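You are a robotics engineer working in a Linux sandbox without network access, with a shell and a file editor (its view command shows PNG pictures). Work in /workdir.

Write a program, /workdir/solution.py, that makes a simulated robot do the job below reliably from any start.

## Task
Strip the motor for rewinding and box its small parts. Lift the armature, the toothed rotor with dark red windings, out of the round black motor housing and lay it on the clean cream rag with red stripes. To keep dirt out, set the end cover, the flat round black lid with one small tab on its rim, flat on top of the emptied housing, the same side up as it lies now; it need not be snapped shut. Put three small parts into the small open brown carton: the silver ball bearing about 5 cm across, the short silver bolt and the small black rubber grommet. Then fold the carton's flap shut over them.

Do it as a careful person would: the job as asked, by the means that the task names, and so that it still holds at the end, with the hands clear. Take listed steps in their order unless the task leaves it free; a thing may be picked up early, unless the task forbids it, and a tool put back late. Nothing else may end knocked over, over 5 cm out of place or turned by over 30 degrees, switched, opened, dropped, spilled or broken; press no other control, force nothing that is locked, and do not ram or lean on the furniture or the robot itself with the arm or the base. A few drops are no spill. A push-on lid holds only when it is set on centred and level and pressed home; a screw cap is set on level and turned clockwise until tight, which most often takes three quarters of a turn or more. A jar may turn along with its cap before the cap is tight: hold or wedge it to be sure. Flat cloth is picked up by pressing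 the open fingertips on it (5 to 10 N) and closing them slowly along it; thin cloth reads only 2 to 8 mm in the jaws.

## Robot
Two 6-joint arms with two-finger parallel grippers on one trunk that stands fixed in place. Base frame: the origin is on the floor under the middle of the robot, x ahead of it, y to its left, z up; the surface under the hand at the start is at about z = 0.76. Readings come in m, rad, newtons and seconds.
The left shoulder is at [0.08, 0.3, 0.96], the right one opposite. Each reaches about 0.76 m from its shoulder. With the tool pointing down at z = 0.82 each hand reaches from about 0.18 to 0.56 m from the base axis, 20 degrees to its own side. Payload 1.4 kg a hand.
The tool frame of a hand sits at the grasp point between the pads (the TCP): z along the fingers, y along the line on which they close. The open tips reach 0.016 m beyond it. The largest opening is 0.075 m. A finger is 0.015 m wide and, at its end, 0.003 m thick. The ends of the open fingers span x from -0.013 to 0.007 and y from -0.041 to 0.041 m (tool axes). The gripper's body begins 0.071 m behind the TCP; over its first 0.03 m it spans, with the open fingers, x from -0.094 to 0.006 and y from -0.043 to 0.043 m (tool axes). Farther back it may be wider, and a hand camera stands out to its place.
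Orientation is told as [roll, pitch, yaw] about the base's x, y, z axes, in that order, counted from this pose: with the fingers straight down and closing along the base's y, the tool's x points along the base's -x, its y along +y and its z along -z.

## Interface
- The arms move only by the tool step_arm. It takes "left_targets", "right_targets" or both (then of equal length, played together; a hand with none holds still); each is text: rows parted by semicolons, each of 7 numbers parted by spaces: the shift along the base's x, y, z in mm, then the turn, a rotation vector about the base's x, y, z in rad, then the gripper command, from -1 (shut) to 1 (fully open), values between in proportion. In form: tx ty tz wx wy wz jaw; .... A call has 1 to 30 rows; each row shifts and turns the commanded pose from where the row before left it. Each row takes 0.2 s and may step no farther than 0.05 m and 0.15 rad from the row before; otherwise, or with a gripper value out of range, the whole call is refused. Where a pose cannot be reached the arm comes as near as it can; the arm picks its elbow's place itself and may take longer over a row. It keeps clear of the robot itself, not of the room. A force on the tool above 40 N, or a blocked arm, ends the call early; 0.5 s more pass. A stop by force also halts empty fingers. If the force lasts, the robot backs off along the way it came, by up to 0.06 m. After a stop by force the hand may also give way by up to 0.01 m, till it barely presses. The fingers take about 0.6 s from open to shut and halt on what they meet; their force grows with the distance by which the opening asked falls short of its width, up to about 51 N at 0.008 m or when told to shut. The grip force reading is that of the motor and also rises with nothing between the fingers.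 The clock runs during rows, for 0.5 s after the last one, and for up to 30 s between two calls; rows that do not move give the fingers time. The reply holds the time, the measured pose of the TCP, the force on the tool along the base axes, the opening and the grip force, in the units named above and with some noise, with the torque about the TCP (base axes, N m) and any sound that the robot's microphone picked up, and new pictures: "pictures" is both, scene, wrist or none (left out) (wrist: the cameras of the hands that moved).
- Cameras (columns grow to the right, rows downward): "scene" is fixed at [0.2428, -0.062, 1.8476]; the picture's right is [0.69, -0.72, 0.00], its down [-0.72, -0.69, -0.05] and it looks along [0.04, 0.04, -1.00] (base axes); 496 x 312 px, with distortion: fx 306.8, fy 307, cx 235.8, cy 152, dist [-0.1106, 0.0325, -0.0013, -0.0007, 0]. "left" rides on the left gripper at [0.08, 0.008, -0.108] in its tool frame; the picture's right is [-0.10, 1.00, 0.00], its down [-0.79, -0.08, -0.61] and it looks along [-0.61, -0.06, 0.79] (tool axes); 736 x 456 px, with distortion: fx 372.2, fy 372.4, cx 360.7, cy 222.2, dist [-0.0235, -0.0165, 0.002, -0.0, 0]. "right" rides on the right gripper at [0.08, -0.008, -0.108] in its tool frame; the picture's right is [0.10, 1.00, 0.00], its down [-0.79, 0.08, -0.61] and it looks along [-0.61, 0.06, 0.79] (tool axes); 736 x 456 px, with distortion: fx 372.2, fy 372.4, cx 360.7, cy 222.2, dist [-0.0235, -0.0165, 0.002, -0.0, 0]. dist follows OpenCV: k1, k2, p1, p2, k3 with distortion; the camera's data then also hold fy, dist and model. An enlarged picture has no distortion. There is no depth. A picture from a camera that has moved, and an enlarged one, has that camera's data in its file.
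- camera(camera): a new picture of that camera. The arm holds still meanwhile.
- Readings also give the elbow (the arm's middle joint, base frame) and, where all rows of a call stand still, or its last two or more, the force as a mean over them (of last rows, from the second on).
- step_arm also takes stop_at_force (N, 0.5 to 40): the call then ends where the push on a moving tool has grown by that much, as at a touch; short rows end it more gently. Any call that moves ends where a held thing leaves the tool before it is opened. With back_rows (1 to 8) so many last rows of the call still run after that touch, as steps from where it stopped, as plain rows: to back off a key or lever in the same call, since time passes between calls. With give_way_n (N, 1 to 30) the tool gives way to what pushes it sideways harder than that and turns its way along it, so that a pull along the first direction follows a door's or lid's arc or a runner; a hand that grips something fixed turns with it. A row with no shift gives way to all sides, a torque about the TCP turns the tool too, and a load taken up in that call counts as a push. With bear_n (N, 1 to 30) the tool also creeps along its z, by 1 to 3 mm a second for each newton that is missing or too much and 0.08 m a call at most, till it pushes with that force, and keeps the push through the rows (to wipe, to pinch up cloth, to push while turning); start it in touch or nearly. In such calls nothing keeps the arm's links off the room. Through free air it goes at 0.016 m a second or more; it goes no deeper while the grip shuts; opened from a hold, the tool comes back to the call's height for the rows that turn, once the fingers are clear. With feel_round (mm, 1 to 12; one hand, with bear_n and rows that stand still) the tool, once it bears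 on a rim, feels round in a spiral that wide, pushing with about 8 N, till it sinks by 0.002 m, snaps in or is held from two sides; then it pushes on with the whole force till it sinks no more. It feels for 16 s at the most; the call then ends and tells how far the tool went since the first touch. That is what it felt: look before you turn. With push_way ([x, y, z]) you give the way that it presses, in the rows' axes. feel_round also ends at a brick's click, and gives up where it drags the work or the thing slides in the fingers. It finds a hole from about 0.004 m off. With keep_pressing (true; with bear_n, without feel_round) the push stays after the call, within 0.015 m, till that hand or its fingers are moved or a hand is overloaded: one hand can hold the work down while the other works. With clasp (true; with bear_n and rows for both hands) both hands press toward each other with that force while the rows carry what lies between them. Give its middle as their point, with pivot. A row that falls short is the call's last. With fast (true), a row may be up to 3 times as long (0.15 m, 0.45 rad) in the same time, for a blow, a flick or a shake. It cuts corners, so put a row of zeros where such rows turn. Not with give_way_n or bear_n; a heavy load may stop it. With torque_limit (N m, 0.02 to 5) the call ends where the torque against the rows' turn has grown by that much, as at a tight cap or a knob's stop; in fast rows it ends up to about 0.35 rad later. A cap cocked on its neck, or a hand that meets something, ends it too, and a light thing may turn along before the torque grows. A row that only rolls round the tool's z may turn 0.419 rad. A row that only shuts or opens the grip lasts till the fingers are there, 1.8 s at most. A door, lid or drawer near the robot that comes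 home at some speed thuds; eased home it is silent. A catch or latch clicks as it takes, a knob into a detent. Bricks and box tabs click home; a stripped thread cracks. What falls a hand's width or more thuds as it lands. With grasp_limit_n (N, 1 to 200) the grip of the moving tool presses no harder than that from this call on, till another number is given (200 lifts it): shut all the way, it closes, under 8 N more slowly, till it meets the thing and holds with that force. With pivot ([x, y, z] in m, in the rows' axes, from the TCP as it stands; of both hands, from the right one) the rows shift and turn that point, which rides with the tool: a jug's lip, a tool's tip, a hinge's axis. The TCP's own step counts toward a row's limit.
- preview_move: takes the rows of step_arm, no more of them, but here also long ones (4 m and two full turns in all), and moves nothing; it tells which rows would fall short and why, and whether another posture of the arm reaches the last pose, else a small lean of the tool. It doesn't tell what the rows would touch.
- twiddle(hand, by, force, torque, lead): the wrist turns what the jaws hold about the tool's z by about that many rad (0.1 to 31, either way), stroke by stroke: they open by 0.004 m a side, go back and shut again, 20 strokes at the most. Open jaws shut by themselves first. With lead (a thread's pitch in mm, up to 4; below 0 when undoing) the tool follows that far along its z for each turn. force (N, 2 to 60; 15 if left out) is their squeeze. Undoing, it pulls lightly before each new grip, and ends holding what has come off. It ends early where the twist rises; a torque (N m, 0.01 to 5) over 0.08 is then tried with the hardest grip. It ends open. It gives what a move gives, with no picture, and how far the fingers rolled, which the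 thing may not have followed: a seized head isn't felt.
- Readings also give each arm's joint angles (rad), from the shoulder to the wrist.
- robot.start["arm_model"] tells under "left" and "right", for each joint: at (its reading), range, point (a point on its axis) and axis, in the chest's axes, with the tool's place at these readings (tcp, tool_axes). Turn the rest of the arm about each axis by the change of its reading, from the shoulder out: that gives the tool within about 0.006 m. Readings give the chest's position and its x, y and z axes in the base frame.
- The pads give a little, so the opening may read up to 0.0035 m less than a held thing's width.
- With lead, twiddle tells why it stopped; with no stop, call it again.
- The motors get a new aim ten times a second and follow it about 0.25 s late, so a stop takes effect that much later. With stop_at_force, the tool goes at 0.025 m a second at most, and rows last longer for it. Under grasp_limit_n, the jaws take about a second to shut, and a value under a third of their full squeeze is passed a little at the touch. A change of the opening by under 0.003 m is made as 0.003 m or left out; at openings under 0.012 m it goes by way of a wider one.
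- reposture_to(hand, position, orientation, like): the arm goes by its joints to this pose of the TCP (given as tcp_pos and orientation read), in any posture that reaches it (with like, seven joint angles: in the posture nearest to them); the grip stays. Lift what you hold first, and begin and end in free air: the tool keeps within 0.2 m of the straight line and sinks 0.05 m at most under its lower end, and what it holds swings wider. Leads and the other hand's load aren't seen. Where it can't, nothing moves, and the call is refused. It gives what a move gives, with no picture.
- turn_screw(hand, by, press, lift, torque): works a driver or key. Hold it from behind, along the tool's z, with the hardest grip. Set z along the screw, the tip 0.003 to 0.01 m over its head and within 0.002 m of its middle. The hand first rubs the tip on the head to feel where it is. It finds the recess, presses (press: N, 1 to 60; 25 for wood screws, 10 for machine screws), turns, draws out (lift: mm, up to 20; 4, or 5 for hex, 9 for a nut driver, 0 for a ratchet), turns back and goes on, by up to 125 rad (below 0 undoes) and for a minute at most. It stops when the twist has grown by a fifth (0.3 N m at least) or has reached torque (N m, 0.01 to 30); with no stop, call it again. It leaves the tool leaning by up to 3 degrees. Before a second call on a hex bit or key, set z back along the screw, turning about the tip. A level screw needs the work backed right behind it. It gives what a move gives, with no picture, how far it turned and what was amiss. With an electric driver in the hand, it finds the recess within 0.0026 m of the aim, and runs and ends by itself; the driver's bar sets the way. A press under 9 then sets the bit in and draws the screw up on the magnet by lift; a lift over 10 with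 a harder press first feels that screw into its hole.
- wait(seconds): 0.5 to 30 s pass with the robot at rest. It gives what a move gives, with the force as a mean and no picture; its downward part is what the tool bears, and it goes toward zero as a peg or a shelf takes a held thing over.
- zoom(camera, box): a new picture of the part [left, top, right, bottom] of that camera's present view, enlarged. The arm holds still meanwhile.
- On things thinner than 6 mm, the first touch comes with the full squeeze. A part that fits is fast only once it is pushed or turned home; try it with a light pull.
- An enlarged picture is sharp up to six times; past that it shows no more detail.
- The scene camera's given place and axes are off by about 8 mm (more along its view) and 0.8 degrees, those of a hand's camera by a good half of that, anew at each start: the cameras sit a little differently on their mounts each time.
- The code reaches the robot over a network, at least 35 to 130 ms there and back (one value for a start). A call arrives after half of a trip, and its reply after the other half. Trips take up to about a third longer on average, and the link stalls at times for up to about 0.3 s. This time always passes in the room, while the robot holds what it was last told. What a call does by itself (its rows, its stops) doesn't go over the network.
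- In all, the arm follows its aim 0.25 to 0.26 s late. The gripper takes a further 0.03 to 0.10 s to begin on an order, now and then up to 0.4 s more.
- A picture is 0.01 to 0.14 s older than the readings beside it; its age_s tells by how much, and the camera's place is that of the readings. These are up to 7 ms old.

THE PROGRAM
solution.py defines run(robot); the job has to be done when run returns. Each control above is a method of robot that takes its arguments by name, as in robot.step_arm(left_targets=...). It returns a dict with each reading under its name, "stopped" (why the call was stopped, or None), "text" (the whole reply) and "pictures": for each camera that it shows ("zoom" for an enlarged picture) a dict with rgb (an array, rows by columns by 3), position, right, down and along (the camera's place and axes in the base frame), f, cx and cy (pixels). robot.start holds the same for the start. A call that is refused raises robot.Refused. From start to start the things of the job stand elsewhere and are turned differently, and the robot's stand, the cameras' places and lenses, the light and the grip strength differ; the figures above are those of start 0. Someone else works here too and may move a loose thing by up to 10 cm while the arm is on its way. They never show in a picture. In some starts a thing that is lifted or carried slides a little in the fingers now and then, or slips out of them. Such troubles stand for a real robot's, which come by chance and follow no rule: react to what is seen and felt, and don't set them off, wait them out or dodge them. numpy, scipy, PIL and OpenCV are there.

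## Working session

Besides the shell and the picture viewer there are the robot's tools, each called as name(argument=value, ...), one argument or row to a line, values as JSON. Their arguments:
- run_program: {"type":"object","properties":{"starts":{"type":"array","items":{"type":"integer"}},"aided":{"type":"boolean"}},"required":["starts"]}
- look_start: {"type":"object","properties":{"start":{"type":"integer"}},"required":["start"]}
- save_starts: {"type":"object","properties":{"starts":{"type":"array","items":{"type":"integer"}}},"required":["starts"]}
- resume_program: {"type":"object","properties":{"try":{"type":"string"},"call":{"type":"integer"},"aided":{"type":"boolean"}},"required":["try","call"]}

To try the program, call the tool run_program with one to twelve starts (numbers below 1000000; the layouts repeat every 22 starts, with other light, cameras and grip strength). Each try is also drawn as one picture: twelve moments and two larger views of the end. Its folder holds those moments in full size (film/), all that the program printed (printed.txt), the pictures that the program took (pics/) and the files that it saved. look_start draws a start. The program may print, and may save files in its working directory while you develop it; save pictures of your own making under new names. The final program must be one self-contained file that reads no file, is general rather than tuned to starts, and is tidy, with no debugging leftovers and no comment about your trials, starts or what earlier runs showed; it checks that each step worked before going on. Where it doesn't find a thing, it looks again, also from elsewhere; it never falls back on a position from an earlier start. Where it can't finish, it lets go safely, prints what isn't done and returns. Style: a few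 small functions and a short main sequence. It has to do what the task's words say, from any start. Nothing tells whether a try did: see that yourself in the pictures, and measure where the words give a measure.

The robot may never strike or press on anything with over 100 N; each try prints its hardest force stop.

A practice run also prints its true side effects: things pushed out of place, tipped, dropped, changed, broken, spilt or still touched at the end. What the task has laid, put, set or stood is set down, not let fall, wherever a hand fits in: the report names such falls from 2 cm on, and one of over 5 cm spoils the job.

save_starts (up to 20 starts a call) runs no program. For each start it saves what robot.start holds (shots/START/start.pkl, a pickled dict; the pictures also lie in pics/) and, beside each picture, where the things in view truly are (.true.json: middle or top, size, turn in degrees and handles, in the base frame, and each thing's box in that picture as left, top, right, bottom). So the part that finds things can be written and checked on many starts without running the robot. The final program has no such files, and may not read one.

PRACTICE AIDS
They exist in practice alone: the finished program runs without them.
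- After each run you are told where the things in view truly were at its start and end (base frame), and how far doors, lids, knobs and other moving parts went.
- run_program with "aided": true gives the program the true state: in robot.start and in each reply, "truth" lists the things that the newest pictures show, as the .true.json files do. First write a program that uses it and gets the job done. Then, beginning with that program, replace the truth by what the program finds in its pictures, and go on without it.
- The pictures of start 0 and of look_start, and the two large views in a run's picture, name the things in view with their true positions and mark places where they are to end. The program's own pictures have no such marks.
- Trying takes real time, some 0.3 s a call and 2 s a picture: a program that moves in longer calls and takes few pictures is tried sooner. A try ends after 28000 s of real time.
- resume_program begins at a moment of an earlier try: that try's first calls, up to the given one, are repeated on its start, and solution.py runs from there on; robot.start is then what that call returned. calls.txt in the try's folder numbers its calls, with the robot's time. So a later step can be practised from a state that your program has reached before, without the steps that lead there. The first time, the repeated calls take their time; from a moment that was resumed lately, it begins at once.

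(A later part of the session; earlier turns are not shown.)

```bash
cd /workdir && cat src/f_job.py
```

```text
# ---------------------------------------------------------------- the bench

Load = namedtuple("Load", "name points refuge")  # refuge: a tool pose at which it can be set down
PARTS = ("bearing", "bolt", "grommet")
MOTOR_RADII = {"armature": 0.035, "cover": 0.045, "housing": 0.058}


class Bench:
    """The arms, and what is known of the things on the table."""

    def __init__(self, robot):
        self.robot, self.calibration = robot, Calibration(robot.start["pictures"]["scene"])
        self.arms = {side: Arm(robot, side, self.calibration) for side in SIDES}
        self.things, self.unseen, self.boxed = {}, set(KINDS), set()
        self.strictness, self.let_downs, self.tried = dict.fromkeys(KINDS, 1.0), [], []
        self.front, self.clutter, self.first_sight, self.fold = 0.0, None, None, None

    def ready(self):
        return self.clutter is not None

    def get_ready(self):
        mosaic, views = calibrate(self.robot, list(self.arms.values()), self.calibration)
        self.front, clutter = front_edge(mosaic), find_clutter(mosaic, views)
        for name in KINDS:
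            if not self.locate(name, [mosaic]):
                self.locate(name, views)
        for name, thing in self.things.items():
            distance = cKDTree(points_of(name, thing)[:, :2]).query(clutter[:, :2])[0]
            clutter = clutter[distance > 0.012 + 0.3 * KINDS[name].shape[:, 2].max()]
        self.clutter, self.first_sight = clutter[clutter[:, 0] > self.front + 0.02], mosaic

    def mistaken(self, name, found, source):
        """Whether a find is really a piece of the motor, or of the carton that stands in the line of sight."""
        others = MOTOR_RADII if name in PARTS else {"cover": 0.03} if name == "housing" else {}
        if any(gap(found.place, self.things[other].place) < others[other] for other in others if other in self.things):
            return True
        if name not in PARTS or "carton" not in self.things:
            return False
        sight_line = np.linspace(found.place, source.pose[:3, 3], 400)
        return clearance(cKDTree(points_of("carton", self.things["carton"])), sight_line) < 0.004

    def plausible(self, name, found, source):
        """Each let-down at a place raises the bar there."""
        let_downs = sum(other == name and gap(found.place, place) < 0.015 for other, place in self.let_downs)
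        bar = self.strictness[name] * kind_of(name, found).least + 0.04 * let_downs
        return found.score >= bar and found.place[0] > self.front + 0.004 and not self.mistaken(name, found, source)

    def sightings(self, name, source, middle, half):
        finds = KINDS[name].find(source, middle, half)
        if name in ("bolt", "grommet") and np.max(half) > NEAR:
            finds = [alone(source, found, self.front) for found in finds]
        return [found for found in finds if self.plausible(name, found, source)]

    def let_down(self, name, why):
        self.let_downs.append((name, self.things[name].place))
        raise Trouble(why)

    def search(self, name, sources, middle, half):
        """Of several pictures, two have to agree."""
        seen = [found for source in sources for found in self.sightings(name, source, middle, half)]
        return best(found for found in seen
                    if sum(gap(found.place, other.place) < 0.01 for other in seen) >= min(len(sources), 2))

    def search_all_over(self, name, sources):
        found = self.search(name, sources, WORK_MIDDLE, WORK_HALF)
        if not found.score and name == "bearing" and self.ready() and isinstance(sources[0], Mosaic):
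            rolled = find_rolled_bearing(sources[0], self.first_sight, self.room(name).data)
            return best(found for found in rolled if self.plausible(name, found, sources[0]))
        return found

    def locate(self, name, sources):
        """Look for a thing where it was, and then all over."""
        found = NOTHING
        if name in self.things:
            found = self.search(name, sources, self.things[name].place, 0.01 + 0.4 * KINDS[name].shape[:, 0].max())
        if not found.score:
            found = self.search_all_over(name, sources)
        if not found.score:
            self.unseen.add(name)
            return False
        self.things[name] = found
        self.unseen.discard(name)
        return True

    def look_over(self):
        for arm in self.arms.values():
            arm.park()
        mosaic = survey(self.robot, self.calibration, WORK_MIDDLE, WORK_HALF)
        for name in KINDS:
            if name == "carton" and self.fold is not None:
                self.check_flap(mosaic)
            elif name in self.boxed:
                self.check_boxed(name, mosaic)
            elif not (name == "housing" and self.covered()):
                self.locate(name, [mosaic])

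    def check_boxed(self, name, source):
        """A part that is seen lying outside has not gone into the carton."""
        self.things.pop(name, None)
        found = self.search_all_over(name, [source])
        if found.score > kind_of(name, found).least + 0.06:
            self.things[name] = found

    def to_box(self):
        """The parts that are still outside, those in sight first."""
        outside = [name for name in PARTS if name in self.things or name not in self.boxed]
        return sorted(outside, key=lambda name: name in self.unseen)

    def check_flap(self, source):
        carton = self.things["carton"]
        fits = [(best(carton_fits(source, carton.place, 0.03, turns(5, 55, carton.yaw), fold)), fold)
                for fold in np.radians([12, 50, 90, 125, 150, 180])]
        found, self.fold = max(fits, key=lambda fit: fit[0].score)
        if found.score >= KINDS["carton"].least:
            self.things["carton"] = found
        else:
            self.fold = OPEN_FOLD
            self.locate("carton", [source])

    def covered(self):
        return "cover" in self.things and self.things["cover"].place[2] > TABLE + 0.02

    def need(self, name):
        """What the scene camera does not show is looked for with the hands' cameras."""
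        views = []
        for arm in self.arms.values():
            if name in self.unseen:
                views += look_around(arm)
                self.locate(name, views)
        if name in self.unseen:
            self.strictness[name] = max(self.strictness[name] - 0.08, 0.7)
            raise Trouble(f"the {name} is not in sight")
        return self.things[name]

    def kind(self, name):
        return kind_of(name, self.things[name])

    def room(self, *without):
        return cKDTree(np.concatenate(
            [self.clutter] + [points_of(name, thing) for name, thing in self.things.items() if name not in without]))

    def choose(self, ways, hindrance):
        """The cheapest way that the arm can go; one that has been tried counts as dearer."""
        ways = list(ways)
        queue = [(way.cost + strain(way.side, way.poses), index, False) for index, way in enumerate(ways)]
        heapq.heapify(queue)
        while queue and queue[0][0] < np.inf:
            cost, index, complete = heapq.heappop(queue)
            way = ways[index]
            if not complete:
                tries = sum(apart(way.poses[0], pose) < 0.02 for pose in self.tried)
                heapq.heappush(queue, (cost + hindrance(way) + 0.3 * tries, index, True))
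            elif self.arms[way.side].can_follow(lead_in(way.side, way.poses[0])[:3] + way.poses):
                return way._replace(cost=cost)
        return NO_WAY

    def hindrance(self, name):
        """For ways that begin and end with the fingers round this thing."""
        room, hand = self.room(name), hand_points(self.kind(name).opening)

        def cost(way):
            leaving = lead_in(way.side, way.poses[-1]) if len(way.poses) > 1 else []
            poses = lead_in(way.side, way.poses[0]) + way.poses + leaving
            return crowding(room, hand, poses) + 5 * hidden(room, way.poses[0])
        return cost

    def free_spot(self, name):
        """A bare place that both arms reach, well in from the table's edge."""
        spots = grid([self.front + 0.17, 0.04], [0.1, 0.12], TABLE, 0.01).reshape(-1, 3)
        free = np.minimum(self.room(name).query(spots + UP * 0.02)[0], 0.8 * (spots[:, 0] - self.front)).clip(0, 0.12)
        far = sum(np.clip(np.linalg.norm((spots - arm_base(side))[:, :2], axis=1) - 0.4, 0, None) for side in SIDES)
        return spots[np.argmax(free - 0.3 * far)]


# ---------------------------------------------------------------- handling

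def grasps_of(name, thing):
    kind = kind_of(name, thing)
    return kind.grasps(thing, kind.opening)


def track(name, view, thing):
    """The thing close to where it was. The cover's tab may be hidden; the bearing's size also tells its height."""
    if name == "cover":
        return best(found for radius in (33.8, 34.8, 35.8)
                    for found in cover_tops(view, thing.place, 0.014, turns(1.5, 24, thing.yaw), radius))
    if thing.on_rim:
        return best(find_standing_bearing(view, thing.place, 0.008))
    if name == "bearing":
        return best(found for z in TABLE + np.arange(-0.002, 0.007, 0.002)
                    for found in find_bearing(view, np.append(thing.place[:2], z), 0.022))
    return best(KINDS[name].find(view, thing.place, 0.018))


def sight(bench, arm, name, grasp):
    """Look at a thing with the hand's camera, and return the grasp for where it is now."""
    seen = track(name, arm.look(), bench.things[name])
    if seen.score < 0.75 * bench.kind(name).least:
        bench.let_down(name, f"the {name} is not where it was")
    bench.things[name] = seen
    near = min((pose for _, pose in grasps_of(name, seen)), key=lambda pose: apart(pose, grasp))
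    if apart(near, grasp) > 0.03:
        raise Trouble(f"the {name} has been turned")
    return near


def lookout(arm, name, thing, grasp, distance):
    """The hand turned as for the grasp, with the thing's top in sight just clear of the fingers."""
    top = thing.place + UP * kind_of(name, thing).shape[:, 2].max()
    return in_reach(arm.side, frame(grasp[:3, :3], top + grasp[:3, :3] @ [0.45 * distance - 0.03, 0, -distance]))


def close_in(bench, arm, name, grasp):
    """Look from afar and then from close by, until the looks agree."""
    afar = lookout(arm, name, bench.things[name], grasp, 0.095)
    arm.swing(aloft(arm.side, afar))
    arm.line(afar)
    grasp = sight(bench, arm, name, grasp)
    if name != "cover":
        arm.line(in_reach(arm.side, back(grasp, 0.06)))
    for _ in range(3):
        arm.line(lookout(arm, name, bench.things[name], grasp, 0.045) if name == "cover" else back(grasp, 0.035))
        before, grasp = grasp, sight(bench, arm, name, grasp)
        if apart(before, grasp) < 0.004:
            break
    return grasp


def pick_up(bench, name, way):
    arm, kind = bench.arms[way.side], bench.kind(name)
    arm.width = kind.opening
    bench.tried.append(way.poses[0])
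    grasp = close_in(bench, arm, name, way.poses[0])
    if name == "cover":
        arm.line(in_reach(arm.side, back(grasp, 0.06)))
    arm.ease(grasp)
    if name == "bolt":
        arm.press_down()
    blocked = arm.pose()[2, 3] > grasp[2, 3] + 0.008
    if blocked or not kind.held[0] < arm.jaws(0, grasp_limit_n=kind.force) < kind.held[1]:
        arm.let_go(kind.opening)
        bench.let_down(name, f"the fingers missed the {name}")
    bench.boxed.discard(name)
    arm.load = Load(name, apply(np.linalg.inv(grasp), points_of(name, bench.things[name])), grasp)
    return grasp


def holds(arm):
    return arm.reading("opening") > 0.002


def check_hold(arm):
    if not holds(arm):
        raise Trouble(f"the {arm.load.name} has slipped out")


def plan_carry(bench, name, target):
    """A way to take a thing level to the target, and how to get its path from the grasp as it turns out."""
    thing = bench.things[name]
    rise, slant = rise_over(bench.room(name), name, thing, target), 0 if name == "armature" else 0.6

    def path(grasp, spin, shares=np.linspace(0, 1, 5)):
        # A small correction goes by the scene camera alone, which sees both of its ends alike.
        start = thing if gap(thing.place, target) < 0.03 else bench.things[name]
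        return carry_path(grasp, start.place, target, spin, rise, slant, shares)
    ways = (Way(bias + 0.1 * abs(spin), side, path(grasp, spin), spin)
            for side, (bias, grasp) in product(SIDES, grasps_of(name, thing)) if strain(side, [grasp]) < np.inf
            for spin in turns(30, 270, np.radians(15)))
    return bench.choose(ways, bench.hindrance(name)), path


def way_out(bench, name):
    """A short shift that slides a thing past all others, to more room and toward the free part of the table."""
    thing, room, spot = bench.things[name], bench.room(name), bench.free_spot(name)
    points = points_of(name, thing)[::3]

    def merit(shift):
        gaps = [room.query(points + share * shift)[0].min() for share in np.linspace(0, 1, 8)]
        if min(gaps) < min(gaps[0], 0.01) - 0.002 or (points + shift)[:, 0].min() < bench.front + 0.02:
            return -np.inf
        return min(gaps[-1], 0.05) - 0.3 * gap(thing.place + shift, spot)
    shifts = [length * heading(angle) for length, angle in product((0.03, 0.06), turns(15))]
    return max([np.zeros(3), *shifts], key=merit)


def slide_clear(bench, name):
    """Where the hand cannot get round a thing, its fingertips press on the top and slide it into the open."""
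    shape, shift = bench.kind(name).shape, way_out(bench, name)
    top, spread = bench.things[name].place + UP * shape[:, 2].max(), np.clip(2 * shape[:, 1].max() - 0.008, 0.002, 0.05)
    touches = [(tilt, pinch(attitude(yaw, tilt), top, spread, 0)) for yaw, tilt in product(turns(20), (0, 0.2, 0.4, 0.6))]
    room, hand = bench.room(name), hand_points(spread)
    way = bench.choose((Way(tilt ** 2, side, [pose, shifted(pose, shift)]) for side, (tilt, pose) in product(SIDES, touches)),
                       lambda way: crowding(room, hand, lead_in(way.side, way.poses[0]) + way.poses))
    if way is NO_WAY or not shift.any():
        raise Trouble(f"there is no way to take the {name}")
    arm, (start, end) = bench.arms[way.side], way.poses
    arm.width = spread
    bench.tried.append(start)
    arm.come_above(start)
    arm.touch_down(start)
    arm.line(shifted(start, -0.009 * UP), 0.003)
    arm.line(shifted(end, -0.009 * UP), 0.004)
    arm.line(shifted(end, 0.015 * UP), 0.005)


def carry(bench, name, target):
    """Take a thing level to the target and set it down there."""
    bench.need(name)
    way, path = plan_carry(bench, name, target)
    if way is NO_WAY and name == "armature":
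        raise Trouble("there is no way to take the armature")
    if way is NO_WAY:
        return slide_clear(bench, name)
    arm, grasp = bench.arms[way.side], pick_up(bench, name, way)
    _, lifted, *level, down = path(grasp, way.detail, [0, *steps_for(way.poses[1], way.poses[-2], 0.02, 0.1)])
    arm.line(between(grasp, lifted, 0.3), 0.005)
    arm.learn()
    arm.line(lifted, 0.008)
    if name == "armature":
        arm.load = arm.load._replace(refuge=down)
    arm.settle(0.004)
    arm.follow(level)
    arm.settle()
    check_hold(arm)
    arm.touch_down(down)
    arm.let_go(bench.kind(name).opening)
    bench.things[name] = bench.things[name]._replace(place=target, yaw=bench.things[name].yaw + way.detail)


def mark_boxed(bench, name):
    bench.boxed.add(name)
    bench.things.pop(name, None)


def carton_in_place(arm, carton):
    """The carton has to fit the hand camera's picture where it was, and no better close by."""
    view, yaws = arm.look(), turns(5, 20, carton.yaw)
    here, close_by = (best(carton_fits(view, carton.place, half, yaws, OPEN_FOLD)) for half in (0.016, 0.04))
    return here.score > max(0.26, close_by.score - 0.07)


def drop_in(bench, arm):
    """Lower the load into the carton and let go of it there."""
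    name, carton, release = arm.load.name, bench.things["carton"], arm.reading("opening") + 0.006
    way = bench.choose(ways_into(carton, hand_points(release), arm.load.points[::3]), lambda way: 0)
    if way is NO_WAY:
        raise Trouble("there is no way into the carton")
    above, passed = way.poses[0], []
    arm.swing(aloft(arm.side, shifted(above, 0.045 * above[:3, 0])))
    if not carton_in_place(arm, carton):
        bench.tried.append(above)
        raise Trouble("the carton is not where it was")
    arm.line(shifted(above, 0.01 * UP))
    arm.settle()
    for pose in way.poses:
        check_hold(arm)
        arm.learn()
        arm.line(pose, 0.008)
        if arm.miss() > 0.011:
            arm.stop_pressing()
            if apply(arm.pose(), arm.load.points)[:, 2].min() > TABLE + CARTON_HEIGHT - 0.03:
                raise Trouble("the way into the carton is blocked")
            break
        passed.append(pose)
    arm.let_go(release)
    mark_boxed(bench, name)
    for pose in reversed(passed):
        arm.line(pose)


def recover(bench):
    """Free the hands: what they still hold is set down, and what fell over the carton's mouth lies in it."""
    for arm in bench.arms.values():
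        if not arm.load:
            continue
        name, refuge = arm.load.name, arm.load.refuge
        with suppress(Trouble):
            arm.jaws(0)
        if holds(arm):
            here, there = aloft(arm.side, arm.goal), aloft(arm.side, refuge)
            for move, pose in [(arm.line, here), (arm.swing, there), (arm.touch_down, refuge)]:
                with suppress(Trouble):
                    move(pose)
        elif name in PARTS and gap(arm.pose()[:3, 3], bench.things["carton"].place) < 0.08:
            mark_boxed(bench, name)
        with suppress(Trouble):
            arm.let_go(arm.reading("opening") + 0.012)


# ---------------------------------------------------------------- the job

def armature_on_rag(bench):
    offset = apply(np.linalg.inv(pose_of(bench.need("rag"))), bench.need("armature").place)
    return abs(offset[:2]).max() < 0.045


def lay_armature(bench):
    carry(bench, "armature", bench.need("rag").place)


def cover_on_housing(bench):
    return gap(bench.need("cover").place, bench.need("housing").place) < 0.005 and bench.covered()


def set_cover(bench):
    carry(bench, "cover", bench.need("housing").place + UP * HOUSING_HEIGHT)


def parts_boxed(bench):
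    return not bench.to_box()


def box_part(bench):
    """The right hand boxes the next part; one that lies too far for it is first brought nearer."""
    name, arm = bench.to_box()[0], bench.arms["right"]
    bench.need("carton")
    ways = (Way(bias, "right", [grasp]) for bias, grasp in grasps_of(name, bench.need(name)))
    way, spot = bench.choose(ways, bench.hindrance(name)), bench.free_spot(name)
    awkward = way.cost > 0.4 and gap(spot, bench.things[name].place) > 0.06
    if way is NO_WAY or awkward and plan_carry(bench, name, spot)[0].cost + 0.3 < way.cost:
        return carry(bench, name, spot)
    pick_up(bench, name, way)
    arm.withdraw()
    check_hold(arm)
    drop_in(bench, arm)


def flap_shut(bench):
    return bench.fold is not None and bench.fold > 3


def shut_flap(bench):
    carton, hand = bench.need("carton"), hand_points(0)
    room, body = bench.room(), cKDTree(apply(pose_of(carton), CARTON_BODY))
    way = bench.choose(ways_round_flap(carton), lambda way: (
        crowding(room, hand, lead_in(way.side, way.poses[0]) + way.poses[:1]) + crowding(body, hand, way.poses[1:])))
    if way is NO_WAY:
        raise Trouble("there is no way under the flap")
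    bench.tried.append(way.poses[0])
    arm, rotation = bench.arms[way.side], way.poses[0][:3, :3]
    angles = np.radians([*range(-24, 126, 6), *range(126, 156, 2), 180])
    under, *round_hinge, shut = flap_path(carton, rotation, way.detail, angles)
    shut = shifted(shut, UP * (TABLE + CARTON_HEIGHT - apply(shut, hand[hand[:, 2] > 0.01])[:, 2].min()))
    arm.width, bench.fold = 0, OPEN_FOLD
    arm.come_above(under)
    arm.settle()
    arm.line(under, 0.008)
    arm.line(round_hinge[0], 0.006)
    arm.learn()
    arm.follow(round_hinge)
    arm.learn()
    arm.line(shut, 0.001)
    arm.press_down()
    arm.line(shifted(shut, UP * 0.03))


JOB = [("find the things on the table", Bench.ready, Bench.get_ready, 3),
       ("lay the armature on the rag", armature_on_rag, lay_armature, 6),
       ("set the cover on the housing", cover_on_housing, set_cover, 6),
       ("put the bearing, the bolt and the grommet into the carton", parts_boxed, box_part, 16),
       ("fold the flap shut", flap_shut, shut_flap, 5)]


def accomplish(bench, done, act, attempts):
    """Act and look again until the step is seen to be done."""
    bench.tried = []
    for attempt in range(attempts + 1):
        try:
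            if done(bench):
                return True
            if attempt < attempts:
                act(bench)
        except Trouble as trouble:
            print(f"Setback: {trouble}.")
            recover(bench)
        bench.look_over()
    return False


def run(robot):
    """Take the steps in their order; before each one, the earlier ones have to hold still."""
    bench = Bench(robot)
    for stage in range(len(JOB)):
        for task, *step in JOB[:stage + 1]:
            if not accomplish(bench, *step):
                left_over = dict.fromkeys([task] + [later for later, *_ in JOB[stage:]])
                print(f"Not done: {'; '.join(left_over)}.")
                return
    print("The job is done.")
```

```bash
cd /workdir && cat src/a_geometry.py src/c_arms.py
```

```text
"""Strip the motor and box its small parts."""
import heapq
from collections import namedtuple
from contextlib import suppress
from itertools import product

import cv2
import numpy as np
from scipy.optimize import least_squares
from scipy.spatial import cKDTree
from scipy.spatial.transform import Rotation

TABLE = 0.76
UP = np.array([0.0, 0.0, 1.0])
SIDES = {"left": 1, "right": -1}


class Trouble(Exception):
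    """A step did not work out."""


# ---------------------------------------------------------------- geometry

def turn(vector):
    return cv2.Rodrigues(np.asarray(vector, float))[0]


def turn_between(a, b):
    return Rotation.from_matrix(b[:3, :3] @ a[:3, :3].T).as_rotvec()


def frame(rotation=np.eye(3), position=(0, 0, 0)):
    pose = np.eye(4)
    pose[:3, :3], pose[:3, 3] = rotation, position
    return pose


def apply(pose, points):
    return np.asarray(points) @ pose[:3, :3].T + pose[:3, 3]


def shifted(pose, shift):
    return frame(pose[:3, :3], pose[:3, 3] + shift)


def at_height(pose, z):
    return shifted(pose, UP * (z - pose[2, 3]))


def back(pose, distance):
    return shifted(pose, -distance * pose[:3, 2])


def between(a, b, share):
    return frame(turn(share * turn_between(a, b)) @ a[:3, :3], a[:3, 3] + share * (b[:3, 3] - a[:3, 3]))


def apart(a, b):
    """Distance between two poses; a turn counts as the arc of a finger's length."""
    return max(np.linalg.norm(a[:3, 3] - b[:3, 3]), np.linalg.norm(turn_between(a, b)) / 12)


def gap(a, b):
    """Level distance between two points."""
    return np.hypot(*(a - b)[:2])


def heading(angle):
    return np.array([np.cos(angle), np.sin(angle), 0.0])


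def turns(step, span=360, about=0.0):
    return about + np.radians(np.arange(-span / 2, span / 2, step))


def attitude(yaw, tilt=0.0, bank=0.0):
    """Fingers down, camera opposite to yaw; tilt swings the tips toward yaw, bank to its left."""
    return turn([0, 0, yaw]) @ turn([0, -tilt, 0]) @ turn([bank, 0, 0]) @ np.diag([-1.0, 1, -1])


# Joints: swivel, shoulder, elbow, wrist pitch, wrist yaw, roll.
UPPER, FORE, FORE_BEND, WRIST, OUTSET = 0.264, 0.2522, 0.2396, 0.074, 0.02
WRIST_TO_TCP = np.array([0.044, 0.0, 0.1665])
JOINT_LOW = np.array([-2.4, -1.3, 0.55, -1.4, -1.4, -1.98])
JOINT_HIGH = np.array([2.4, 1.95, 2.85, 1.43, 1.4, 1.98])


def arm_base(side):
    return np.array([0.06, 0.3 * SIDES[side], 0.96])


def tool_pose(side, joints):
    swivel, shoulder, elbow, pitch, yaw, roll = joints
    angles = np.array([shoulder, shoulder + elbow - FORE_BEND, shoulder + elbow + pitch])
    links = np.array([UPPER, FORE, WRIST])
    plane = turn([0, 0, swivel])
    wrist = arm_base(side) + plane @ [OUTSET + links @ np.sin(angles), 0, links @ np.cos(angles)]
    rotation = plane @ turn([0, angles[2], 0]) @ turn([-yaw, 0, 0]) @ turn([0, 0, roll])
    return frame(rotation, wrist + rotation @ WRIST_TO_TCP)


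def joints_for(side, pose, margin=-np.inf):
    """Joint angles for a tool pose, or for a pose near it that keeps this margin to the joints' limits."""
    low, high = JOINT_LOW + margin, JOINT_HIGH - margin
    wrist = pose[:3, 3] - pose[:3, :3] @ WRIST_TO_TCP - arm_base(side)
    swivel = np.arctan2(wrist[1], wrist[0])
    local = turn([0, 0, -swivel]) @ pose[:3, :3]
    total = np.arctan2(local[0, 2], local[2, 2]) % (2 * np.pi)
    out = np.hypot(*wrist[:2]) - OUTSET - WRIST * np.sin(total)
    rise = wrist[2] - WRIST * np.cos(total)
    bend = np.arccos(np.clip((out ** 2 + rise ** 2 - UPPER ** 2 - FORE ** 2) / (2 * UPPER * FORE), -1, 1))
    bend = np.clip(bend + FORE_BEND, low[2], high[2]) - FORE_BEND
    shoulder = np.arctan2(out, rise) - np.arctan2(FORE * np.sin(bend), UPPER + FORE * np.cos(bend))
    elbow = bend + FORE_BEND
    across = np.array([np.cos(total), 0, -np.sin(total)]) @ local
    return np.clip([swivel, shoulder, elbow, total - shoulder - elbow,
                    np.arcsin(np.clip(local[1, 2], -1, 1)), np.arctan2(-across[1], across[0])], low, high)


def in_reach(side, pose, margin=0.05):
    return tool_pose(side, joints_for(side, pose, margin))


def lattice(*spans, step=4):
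    """Points that fill a box; spans and step are in millimetres."""
    axes = [np.linspace(low, high, round((high - low) / step) + 1) for low, high in spans]
    return np.stack(np.meshgrid(*axes), -1).reshape(-1, 3) / 1000


def column(radius, low, high, x=0, step=4):
    points = lattice((-radius, radius), (-radius, radius), (low, high), step=step)
    return points[np.hypot(*points[:, :2].T) < (radius + step / 4) / 1000] + [x / 1000, 0, 0]


def finger_points(opening, side):
    """A finger is a fin that grows broader and thicker from its tip to the hand's body."""
    points = []
    for depth in np.arange(0, 75, 5):
        breadth, thickness = np.interp(depth, [0, 49, 58, 67], [11, 59, 72, 101]), np.interp(depth, [0, 30, 74], [3, 7, 25])
        y = side * (500 * opening + thickness)
        points.append(lattice((7 - breadth, 7), (y, y), (16 - depth, 16 - depth), step=6))
        points.append(lattice((7, 7), (side * 500 * opening,) * 2, (16 - depth, 16 - depth)))
    return np.concatenate(points)


def hand_points(opening):
    """Points of the fingers, body, wrist and camera, in the tool frame."""
    camera = apply(frame(turn([0, -0.66, 0]), [0.08, 0, -0.108]), lattice((-24, 24), (-32, 32), (-26, 0), step=13))
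    return np.concatenate([finger_points(opening, -1), finger_points(opening, 1), camera,
                           lattice((-94, 6), (-43, 43), (-101, -71), step=15), column(35, -200, -110, -44, 18)])


def gravity_levers(joints):
    """Rough share of its greatest gravity load that each joint bears."""
    _, shoulder, elbow, pitch, yaw, _ = joints
    total = shoulder + elbow + pitch
    hand = np.sin(total) * np.cos(yaw)
    fore = 0.75 * np.sin(shoulder + elbow - FORE_BEND) + 0.25 * hand
    return np.array([0, 0.6 * np.sin(shoulder) + 0.5 * fore, fore, hand, np.sin(yaw), 0])


# ---------------------------------------------------------------- pictures

class View:
    """A picture with the pose of its camera."""

    def __init__(self, picture):
        self.rgb = picture["rgb"]
        axes = np.column_stack([picture["right"], picture["down"], picture["along"]])
        self.given = frame(Rotation.from_matrix(axes).as_matrix(), picture["position"])
        self.pose = self.given
        self.lens = np.array([[picture["f"], 0, picture["cx"]],
                              [0, picture.get("fy", picture["f"]), picture["cy"]], [0, 0, 1]])
        self.dist = np.array(picture.get("dist", np.zeros(5)), float)
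        self.free = np.ones(self.rgb.shape[:2], np.uint8)

    def project(self, points):
        local = (np.asarray(points) - self.pose[:3, 3]) @ self.pose[:3, :3]
        depth = np.maximum(local[..., 2], 1e-4)
        x, y = local[..., 0] / depth, local[..., 1] / depth
        k1, k2, p1, p2, _ = self.dist
        r2 = np.minimum(x * x + y * y, 2.0)
        scale = 1 + k1 * r2 + k2 * r2 * r2
        u = x * scale + 2 * p1 * x * y * (r2 < 2) + p2 * (r2 + 2 * x * x) * (r2 < 2)
        v = y * scale + 2 * p2 * x * y * (r2 < 2) + p1 * (r2 + 2 * y * y) * (r2 < 2)
        return np.stack([u, v], -1) * np.diag(self.lens)[:2] + self.lens[:2, 2]

    def rays(self, pixels):
        """Unit rays in the camera's own axes."""
        flat = cv2.undistortPoints(np.asarray(pixels, float).reshape(-1, 1, 2), self.lens, self.dist)[:, 0]
        rays = np.column_stack([flat, np.ones(len(flat))])
        return rays / np.linalg.norm(rays, axis=1, keepdims=True)

    def sample(self, points):
        """Colours at a 2-D array of points, and each one's weight (0 where it is not in sight)."""
        u, v = np.moveaxis(self.project(points).clip(-9, 9999).astype(np.float32), -1, 0)
        rows, columns = self.free.shape
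        inset = np.minimum(np.minimum(u, columns - 1 - u), np.minimum(v, rows - 1 - v)).clip(0)
        colours = cv2.remap(self.rgb.astype(np.float32), u, v, cv2.INTER_LINEAR)
        return colours, inset * cv2.remap(self.free, u, v, cv2.INTER_NEAREST)


class Mosaic:
    """Enlarged parts of the scene camera's view, read like one picture."""

    def __init__(self, views, wood):
        self.views, self.pose, self.wood = views, views[0].pose, wood

    def sample(self, points):
        colours, weights = np.zeros(points.shape, np.float32), np.zeros(points.shape[:2], np.float32)
        for view in self.views:
            colour, weight = view.sample(points)
            colours += colour * weight[..., None]
            weights += weight
        return colours / np.maximum(weights, 1e-6)[..., None], weights


def grid(centre, half, z, step):
    """Level lattice of points; rows run along x and columns along y."""
    half = np.broadcast_to(half, 2)
    x, y = (centre[i] + step * np.arange(-round(half[i] / step), round(half[i] / step) + 1) for i in (0, 1))
    return np.stack(np.broadcast_arrays(x[:, None], y[None], z), -1)


def blur(image, sigma):
    return cv2.GaussianBlur(image.astype(np.float32), (0, 0), sigma)


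def peak(scores):
    """Best score and its place, to a fraction of a cell (None at the border)."""
    i, j = np.unravel_index(scores.argmax(), scores.shape)
    if not (0 < i < scores.shape[0] - 1 and 0 < j < scores.shape[1] - 1):
        return scores[i, j], None
    lines = scores[i - 1:i + 2, j], scores[i, j - 1:j + 2]
    return scores[i, j], np.array([i, j]) + [0.5 * (a - c) / min(a - 2 * b + c, -1e-9) for a, b, c in lines]


# ---------------------------------------------------------------- arms

FULL_OPENING, CRUISE = 0.075, 0.945
FRICTION = np.array([0.003, 0.011, 0.005, 0.004, 0.003, 0.0035])
DEAD_BAND = 0.0012


def polar_pose(side, swivel, radius, z, yaw=0.0, tilt=0.0):
    """A pose by its bearing from the shoulder; angles are mirrored for the right arm."""
    swivel, yaw = swivel * SIDES[side], yaw * SIDES[side]
    return at_height(frame(attitude(swivel + yaw, tilt), arm_base(side) + radius * heading(swivel)), z)


def aloft(side, pose):
    """A pose above this one, from which the arm can swing over everything."""
    return in_reach(side, at_height(pose, max(pose[2, 3], CRUISE)))


def steps_for(a, b, step, angle):
    """Shares of the way from a to b, eased at both ends."""
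    count = max(np.linalg.norm(b[:3, 3] - a[:3, 3]) / step, np.linalg.norm(turn_between(a, b)) / angle, 1e-3)
    shares = np.linspace(0, 1, int(np.ceil(1.25 * count)) + 1)[1:]
    return shares - 0.25 * np.sin(2 * np.pi * shares) / (2 * np.pi)


def swing_path(side, start, goal, shares):
    """A move by the joints, but no lower than the straight way."""
    a, b = joints_for(side, start), joints_for(side, goal)
    poses = [tool_pose(side, a + share * (b - a)) for share in shares]
    return [at_height(pose, max(pose[2, 3], start[2, 3] + share * (goal[2, 3] - start[2, 3])))
            for pose, share in zip(poses, shares)]


class Arm:
    """One arm, moved by its true (calibrated) pose."""

    def __init__(self, robot, side, calibration):
        self.robot, self.side, self.calibration = robot, side, calibration
        self.reply, self.width, self.load = robot.start, FULL_OPENING, None
        self.take_stock()

    def take_stock(self):
        self.aim, self.goal = self.read(), self.pose()
        self.trim, self.way = np.zeros(6), np.zeros(6)

    def reading(self, name):
        return self.reply[f"{self.side}_{name}"]

    def read(self):
        rotation = Rotation.from_euler("xyz", self.reading("orientation")).as_matrix() @ attitude(0)
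        return frame(rotation, self.reading("tcp_pos"))

    def pose(self):
        return self.calibration.tool(self.side, self.read())

    def aim_for(self, joints):
        """What to command for true joint angles: ahead by the friction, the way each joint is going."""
        read = joints - self.calibration.joint_error(self.side, joints)
        read = joints - self.calibration.joint_error(self.side, read)
        return tool_pose(self.side, read + self.trim + self.way * FRICTION)

    def rows(self, aims, longest=0.049, widest=0.149):
        rows, jaw = [], np.clip(2 * self.width / FULL_OPENING - 1, -1, 1)
        for a, b in zip([self.aim, *aims], aims):
            shift, rotation = b[:3, 3] - a[:3, 3], turn_between(a, b)
            count = int(max(np.linalg.norm(shift) / longest, np.linalg.norm(rotation) / widest)) + 1
            rows += [" ".join(f"{number:.5f}" for number in [*shift * 1000 / count, *rotation / count, jaw])] * count
        return rows

    def play(self, aims, **options):
        rows, self.aim = self.rows(aims), aims[-1]
        for first in range(0, len(rows), 30):
            self.reply = self.robot.step_arm(**{f"{self.side}_targets": ";".join(rows[first:first + 30])}, **options)
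            if self.reply["stopped"] or "out of reach" in self.reply["text"]:
                self.take_stock()
                raise Trouble(f"the {self.side} arm stopped: {self.reply['stopped'] or 'out of reach'}")

    def can_follow(self, poses):
        """Ask the robot whether the arm gets there, and on along these poses, clear of the robot's body."""
        path = swing_path(self.side, self.goal, poses[0], [0.25, 0.5, 0.75]) + poses
        rows = self.rows([self.aim_for(joints_for(self.side, pose, 0)) for pose in path], 1, 2)
        return "fall short" not in self.robot.preview_move(**{f"{self.side}_targets": ";".join(rows)})["text"]

    def follow(self, poses):
        joints, aims = joints_for(self.side, self.pose()), []
        for pose in poses:
            wanted = joints_for(self.side, pose, 0)
            moves = np.abs(wanted - joints) > DEAD_BAND
            self.way, joints = np.where(moves, np.sign(wanted - joints), self.way), np.where(moves, wanted, joints)
            aims.append(self.aim_for(wanted))
        self.goal = in_reach(self.side, poses[-1], 0)
        self.play(aims)

    def line(self, goal, step=0.015):
        self.follow([between(self.goal, goal, share) for share in steps_for(self.goal, goal, step, 5 * step)])

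    def swing(self, goal):
        self.follow(swing_path(self.side, self.goal, goal, steps_for(self.goal, goal, 0.035, 0.12)))

    def learn(self):
        """Take the present miss, in free air, into the trim; a small overshoot needs none."""
        error = joints_for(self.side, self.goal) - joints_for(self.side, self.pose())
        short = 0.75 * error * (np.abs(error) > DEAD_BAND)
        beyond = error - np.clip(error, -0.005, 0.005)
        self.trim = np.clip(self.trim + np.where(error * self.way >= 0, short, beyond), -0.1, 0.1)

    def miss(self):
        return apart(self.pose(), self.goal)

    def settle(self, tolerance=0.002):
        for _ in range(4):
            if self.miss() > tolerance:
                self.learn()
                self.follow([self.goal])

    def ease(self, goal, short=0.015):
        """Come to rest just short of the goal, learn the miss there, and creep the rest."""
        distance = np.linalg.norm(goal[:3, 3] - self.goal[:3, 3])
        if distance > short + 0.004:
            self.line(between(goal, self.goal, short / distance), 0.012)
            self.settle()
        self.learn()
        self.line(goal, 0.004)

    def stop_pressing(self):
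        self.trim = np.zeros(6)
        self.follow([self.pose()])

    def press_down(self):
        """Sink until something holds the hand up."""
        for _ in range(6):
            before = self.pose()[2, 3]
            self.line(shifted(self.goal, -0.005 * UP), 0.003)
            if self.pose()[2, 3] > max(self.goal[2, 3] + 0.005, before - 0.002):
                return self.stop_pressing()
        raise Trouble(f"the {self.side} hand met nothing beneath it")

    def touch_down(self, goal):
        self.ease(goal)
        self.press_down()

    def jaws(self, width, **options):
        self.width = width
        self.play([self.aim] * 3, **options)
        return self.reading("opening")

    def let_go(self, width):
        self.load = None
        self.jaws(width)
        self.trim = np.zeros(6)

    def look(self):
        """A picture of the hand's camera, less what the fingers and their load hide."""
        self.play([self.aim], pictures="wrist")
        view = View(self.reply["pictures"][self.side])
        view.side, view.read = self.side, self.read()
        self.calibration.place(view)
        hiding = [finger_points(self.reading("opening"), side) for side in (-1, 1)]
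        for points in hiding + ([self.load.points] if self.load else []):
            outline = cv2.convexHull(view.project(apply(self.pose(), points)).astype(np.int32))
            cv2.fillConvexPoly(view.free, outline, 0)
        view.free = cv2.erode(view.free, np.ones((9, 9)))
        view.wood = wood_colour(view)
        return view

    def come_above(self, pose):
        hover = in_reach(self.side, back(pose, 0.07))
        self.swing(aloft(self.side, hover))
        self.line(hover)

    def withdraw(self):
        """Back out along the fingers, then rise."""
        if self.goal[2, 3] < CRUISE - 0.01:
            self.line(back(self.goal, 0.07))
            self.line(aloft(self.side, self.goal))

    def park(self):
        """Wait out of the scene camera's way."""
        pose = polar_pose(self.side, 1.4, 0.3, 0.98, tilt=0.15)
        for _ in range(3):
            if apart(self.goal, pose) > 0.01:
                with suppress(Trouble):
                    self.withdraw()
                with suppress(Trouble):
                    self.swing(pose if self.goal[2, 3] > CRUISE - 0.04 else aloft(self.side, self.goal))


def survey(robot, calibration, middle=BENCH_MIDDLE, half=BENCH_HALF, magnify=4):
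    """Enlarged scene pictures that cover a stretch of the table."""
    whole = calibration.whole
    whole.pose = calibration.scene(whole.given)
    size = np.array(whole.free.shape[::-1])
    pixels = np.concatenate([whole.project(grid(middle, half, z, 0.01)).reshape(-1, 2) for z in (TABLE, TABLE + 0.1)])
    pixels = pixels[((pixels > 0) & (pixels < size)).all(1)]
    if not len(pixels):
        return Mosaic([whole], calibration.wood)
    tile, low, high = size // magnify, pixels.min(0), pixels.max(0)
    counts = np.ceil((high - low - tile) / (0.85 * tile)).clip(0).astype(int) + 1
    lefts, tops = (np.linspace(low[i], high[i] - tile[i], counts[i]) if counts[i] > 1
                   else [(low[i] + high[i] - tile[i]) / 2] for i in (0, 1))
    views = []
    for corner in (np.clip([left, top], 0, size - tile).astype(int) for left in lefts for top in tops):
        if ((pixels > corner + 0.05 * tile) & (pixels < corner + 0.95 * tile)).all(1).any():
            view = View(robot.zoom(camera="scene", box=[*map(int, corner), *map(int, corner + tile)])["pictures"]["zoom"])
            view.pose = whole.pose
            views.append(view)
    return Mosaic(views or [whole], calibration.wood)


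SIGHTINGS = [(0.3, 0.30, 0.0, 0.0), (0.0, 0.40, -1.2, 0.1), (-0.7, 0.38, -1.2, 0.1), (-0.8, 0.32, 0.2, 0.3),
             (-0.6, 0.50, 0.0, 0.4), (-0.3, 0.27, 0.0, 0.0), (-0.4, 0.36, 1.3, 0.2), (-0.2, 0.42, 0.9, 0.1),
             (-0.05, 0.30, -0.5, 0.35)]


def look_around(arm):
    """Pictures of the table from all round the arm's reach."""
    views, arm.width = [], FULL_OPENING
    for swivel, radius, yaw, tilt in SIGHTINGS:
        arm.swing(polar_pose(arm.side, swivel, radius, 0.95, yaw, tilt))
        views.append(arm.look())
    arm.park()
    return views


def calibrate(robot, arms, calibration):
    """Let each hand camera see the table from several poses and match that to the scene camera's view."""
    for arm in arms:
        arm.park()
    mosaic, views, tips = survey(robot, calibration), [], {}
    calibration.wood = mosaic.wood = wood_colour(mosaic)
    for arm in arms:
        own = look_around(arm)
        bright, outline = hand_outline(own)
        tips[arm.side] = own[0], fingertip_rays(own[0], bright)
        for view in own:
            view.free = 1 - cv2.dilate(outline.astype(np.uint8), np.ones((5, 5)))
        views += own
    for step, reach, bare_only in ((0.002, 0.07, False), (0.001, 0.006, True)):
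        chart = table_chart(mosaic, step, bare_only)
        matched = [view for view in views if match_table(view, mosaic, chart, reach)]
        if min(sum(view.side == side for view in matched) for side in SIDES) < 4:
            raise Trouble("the hand cameras' pictures could not be matched to the table")
        calibration.fit(calibration.whole.given, matched, tips)
        for view in mosaic.views:
            view.pose = mosaic.pose = calibration.scene(calibration.whole.given)
        for view in views:
            calibration.place(view)
    for arm in arms:
        arm.goal = calibration.tool(arm.side, arm.aim)
    return mosaic, views
```

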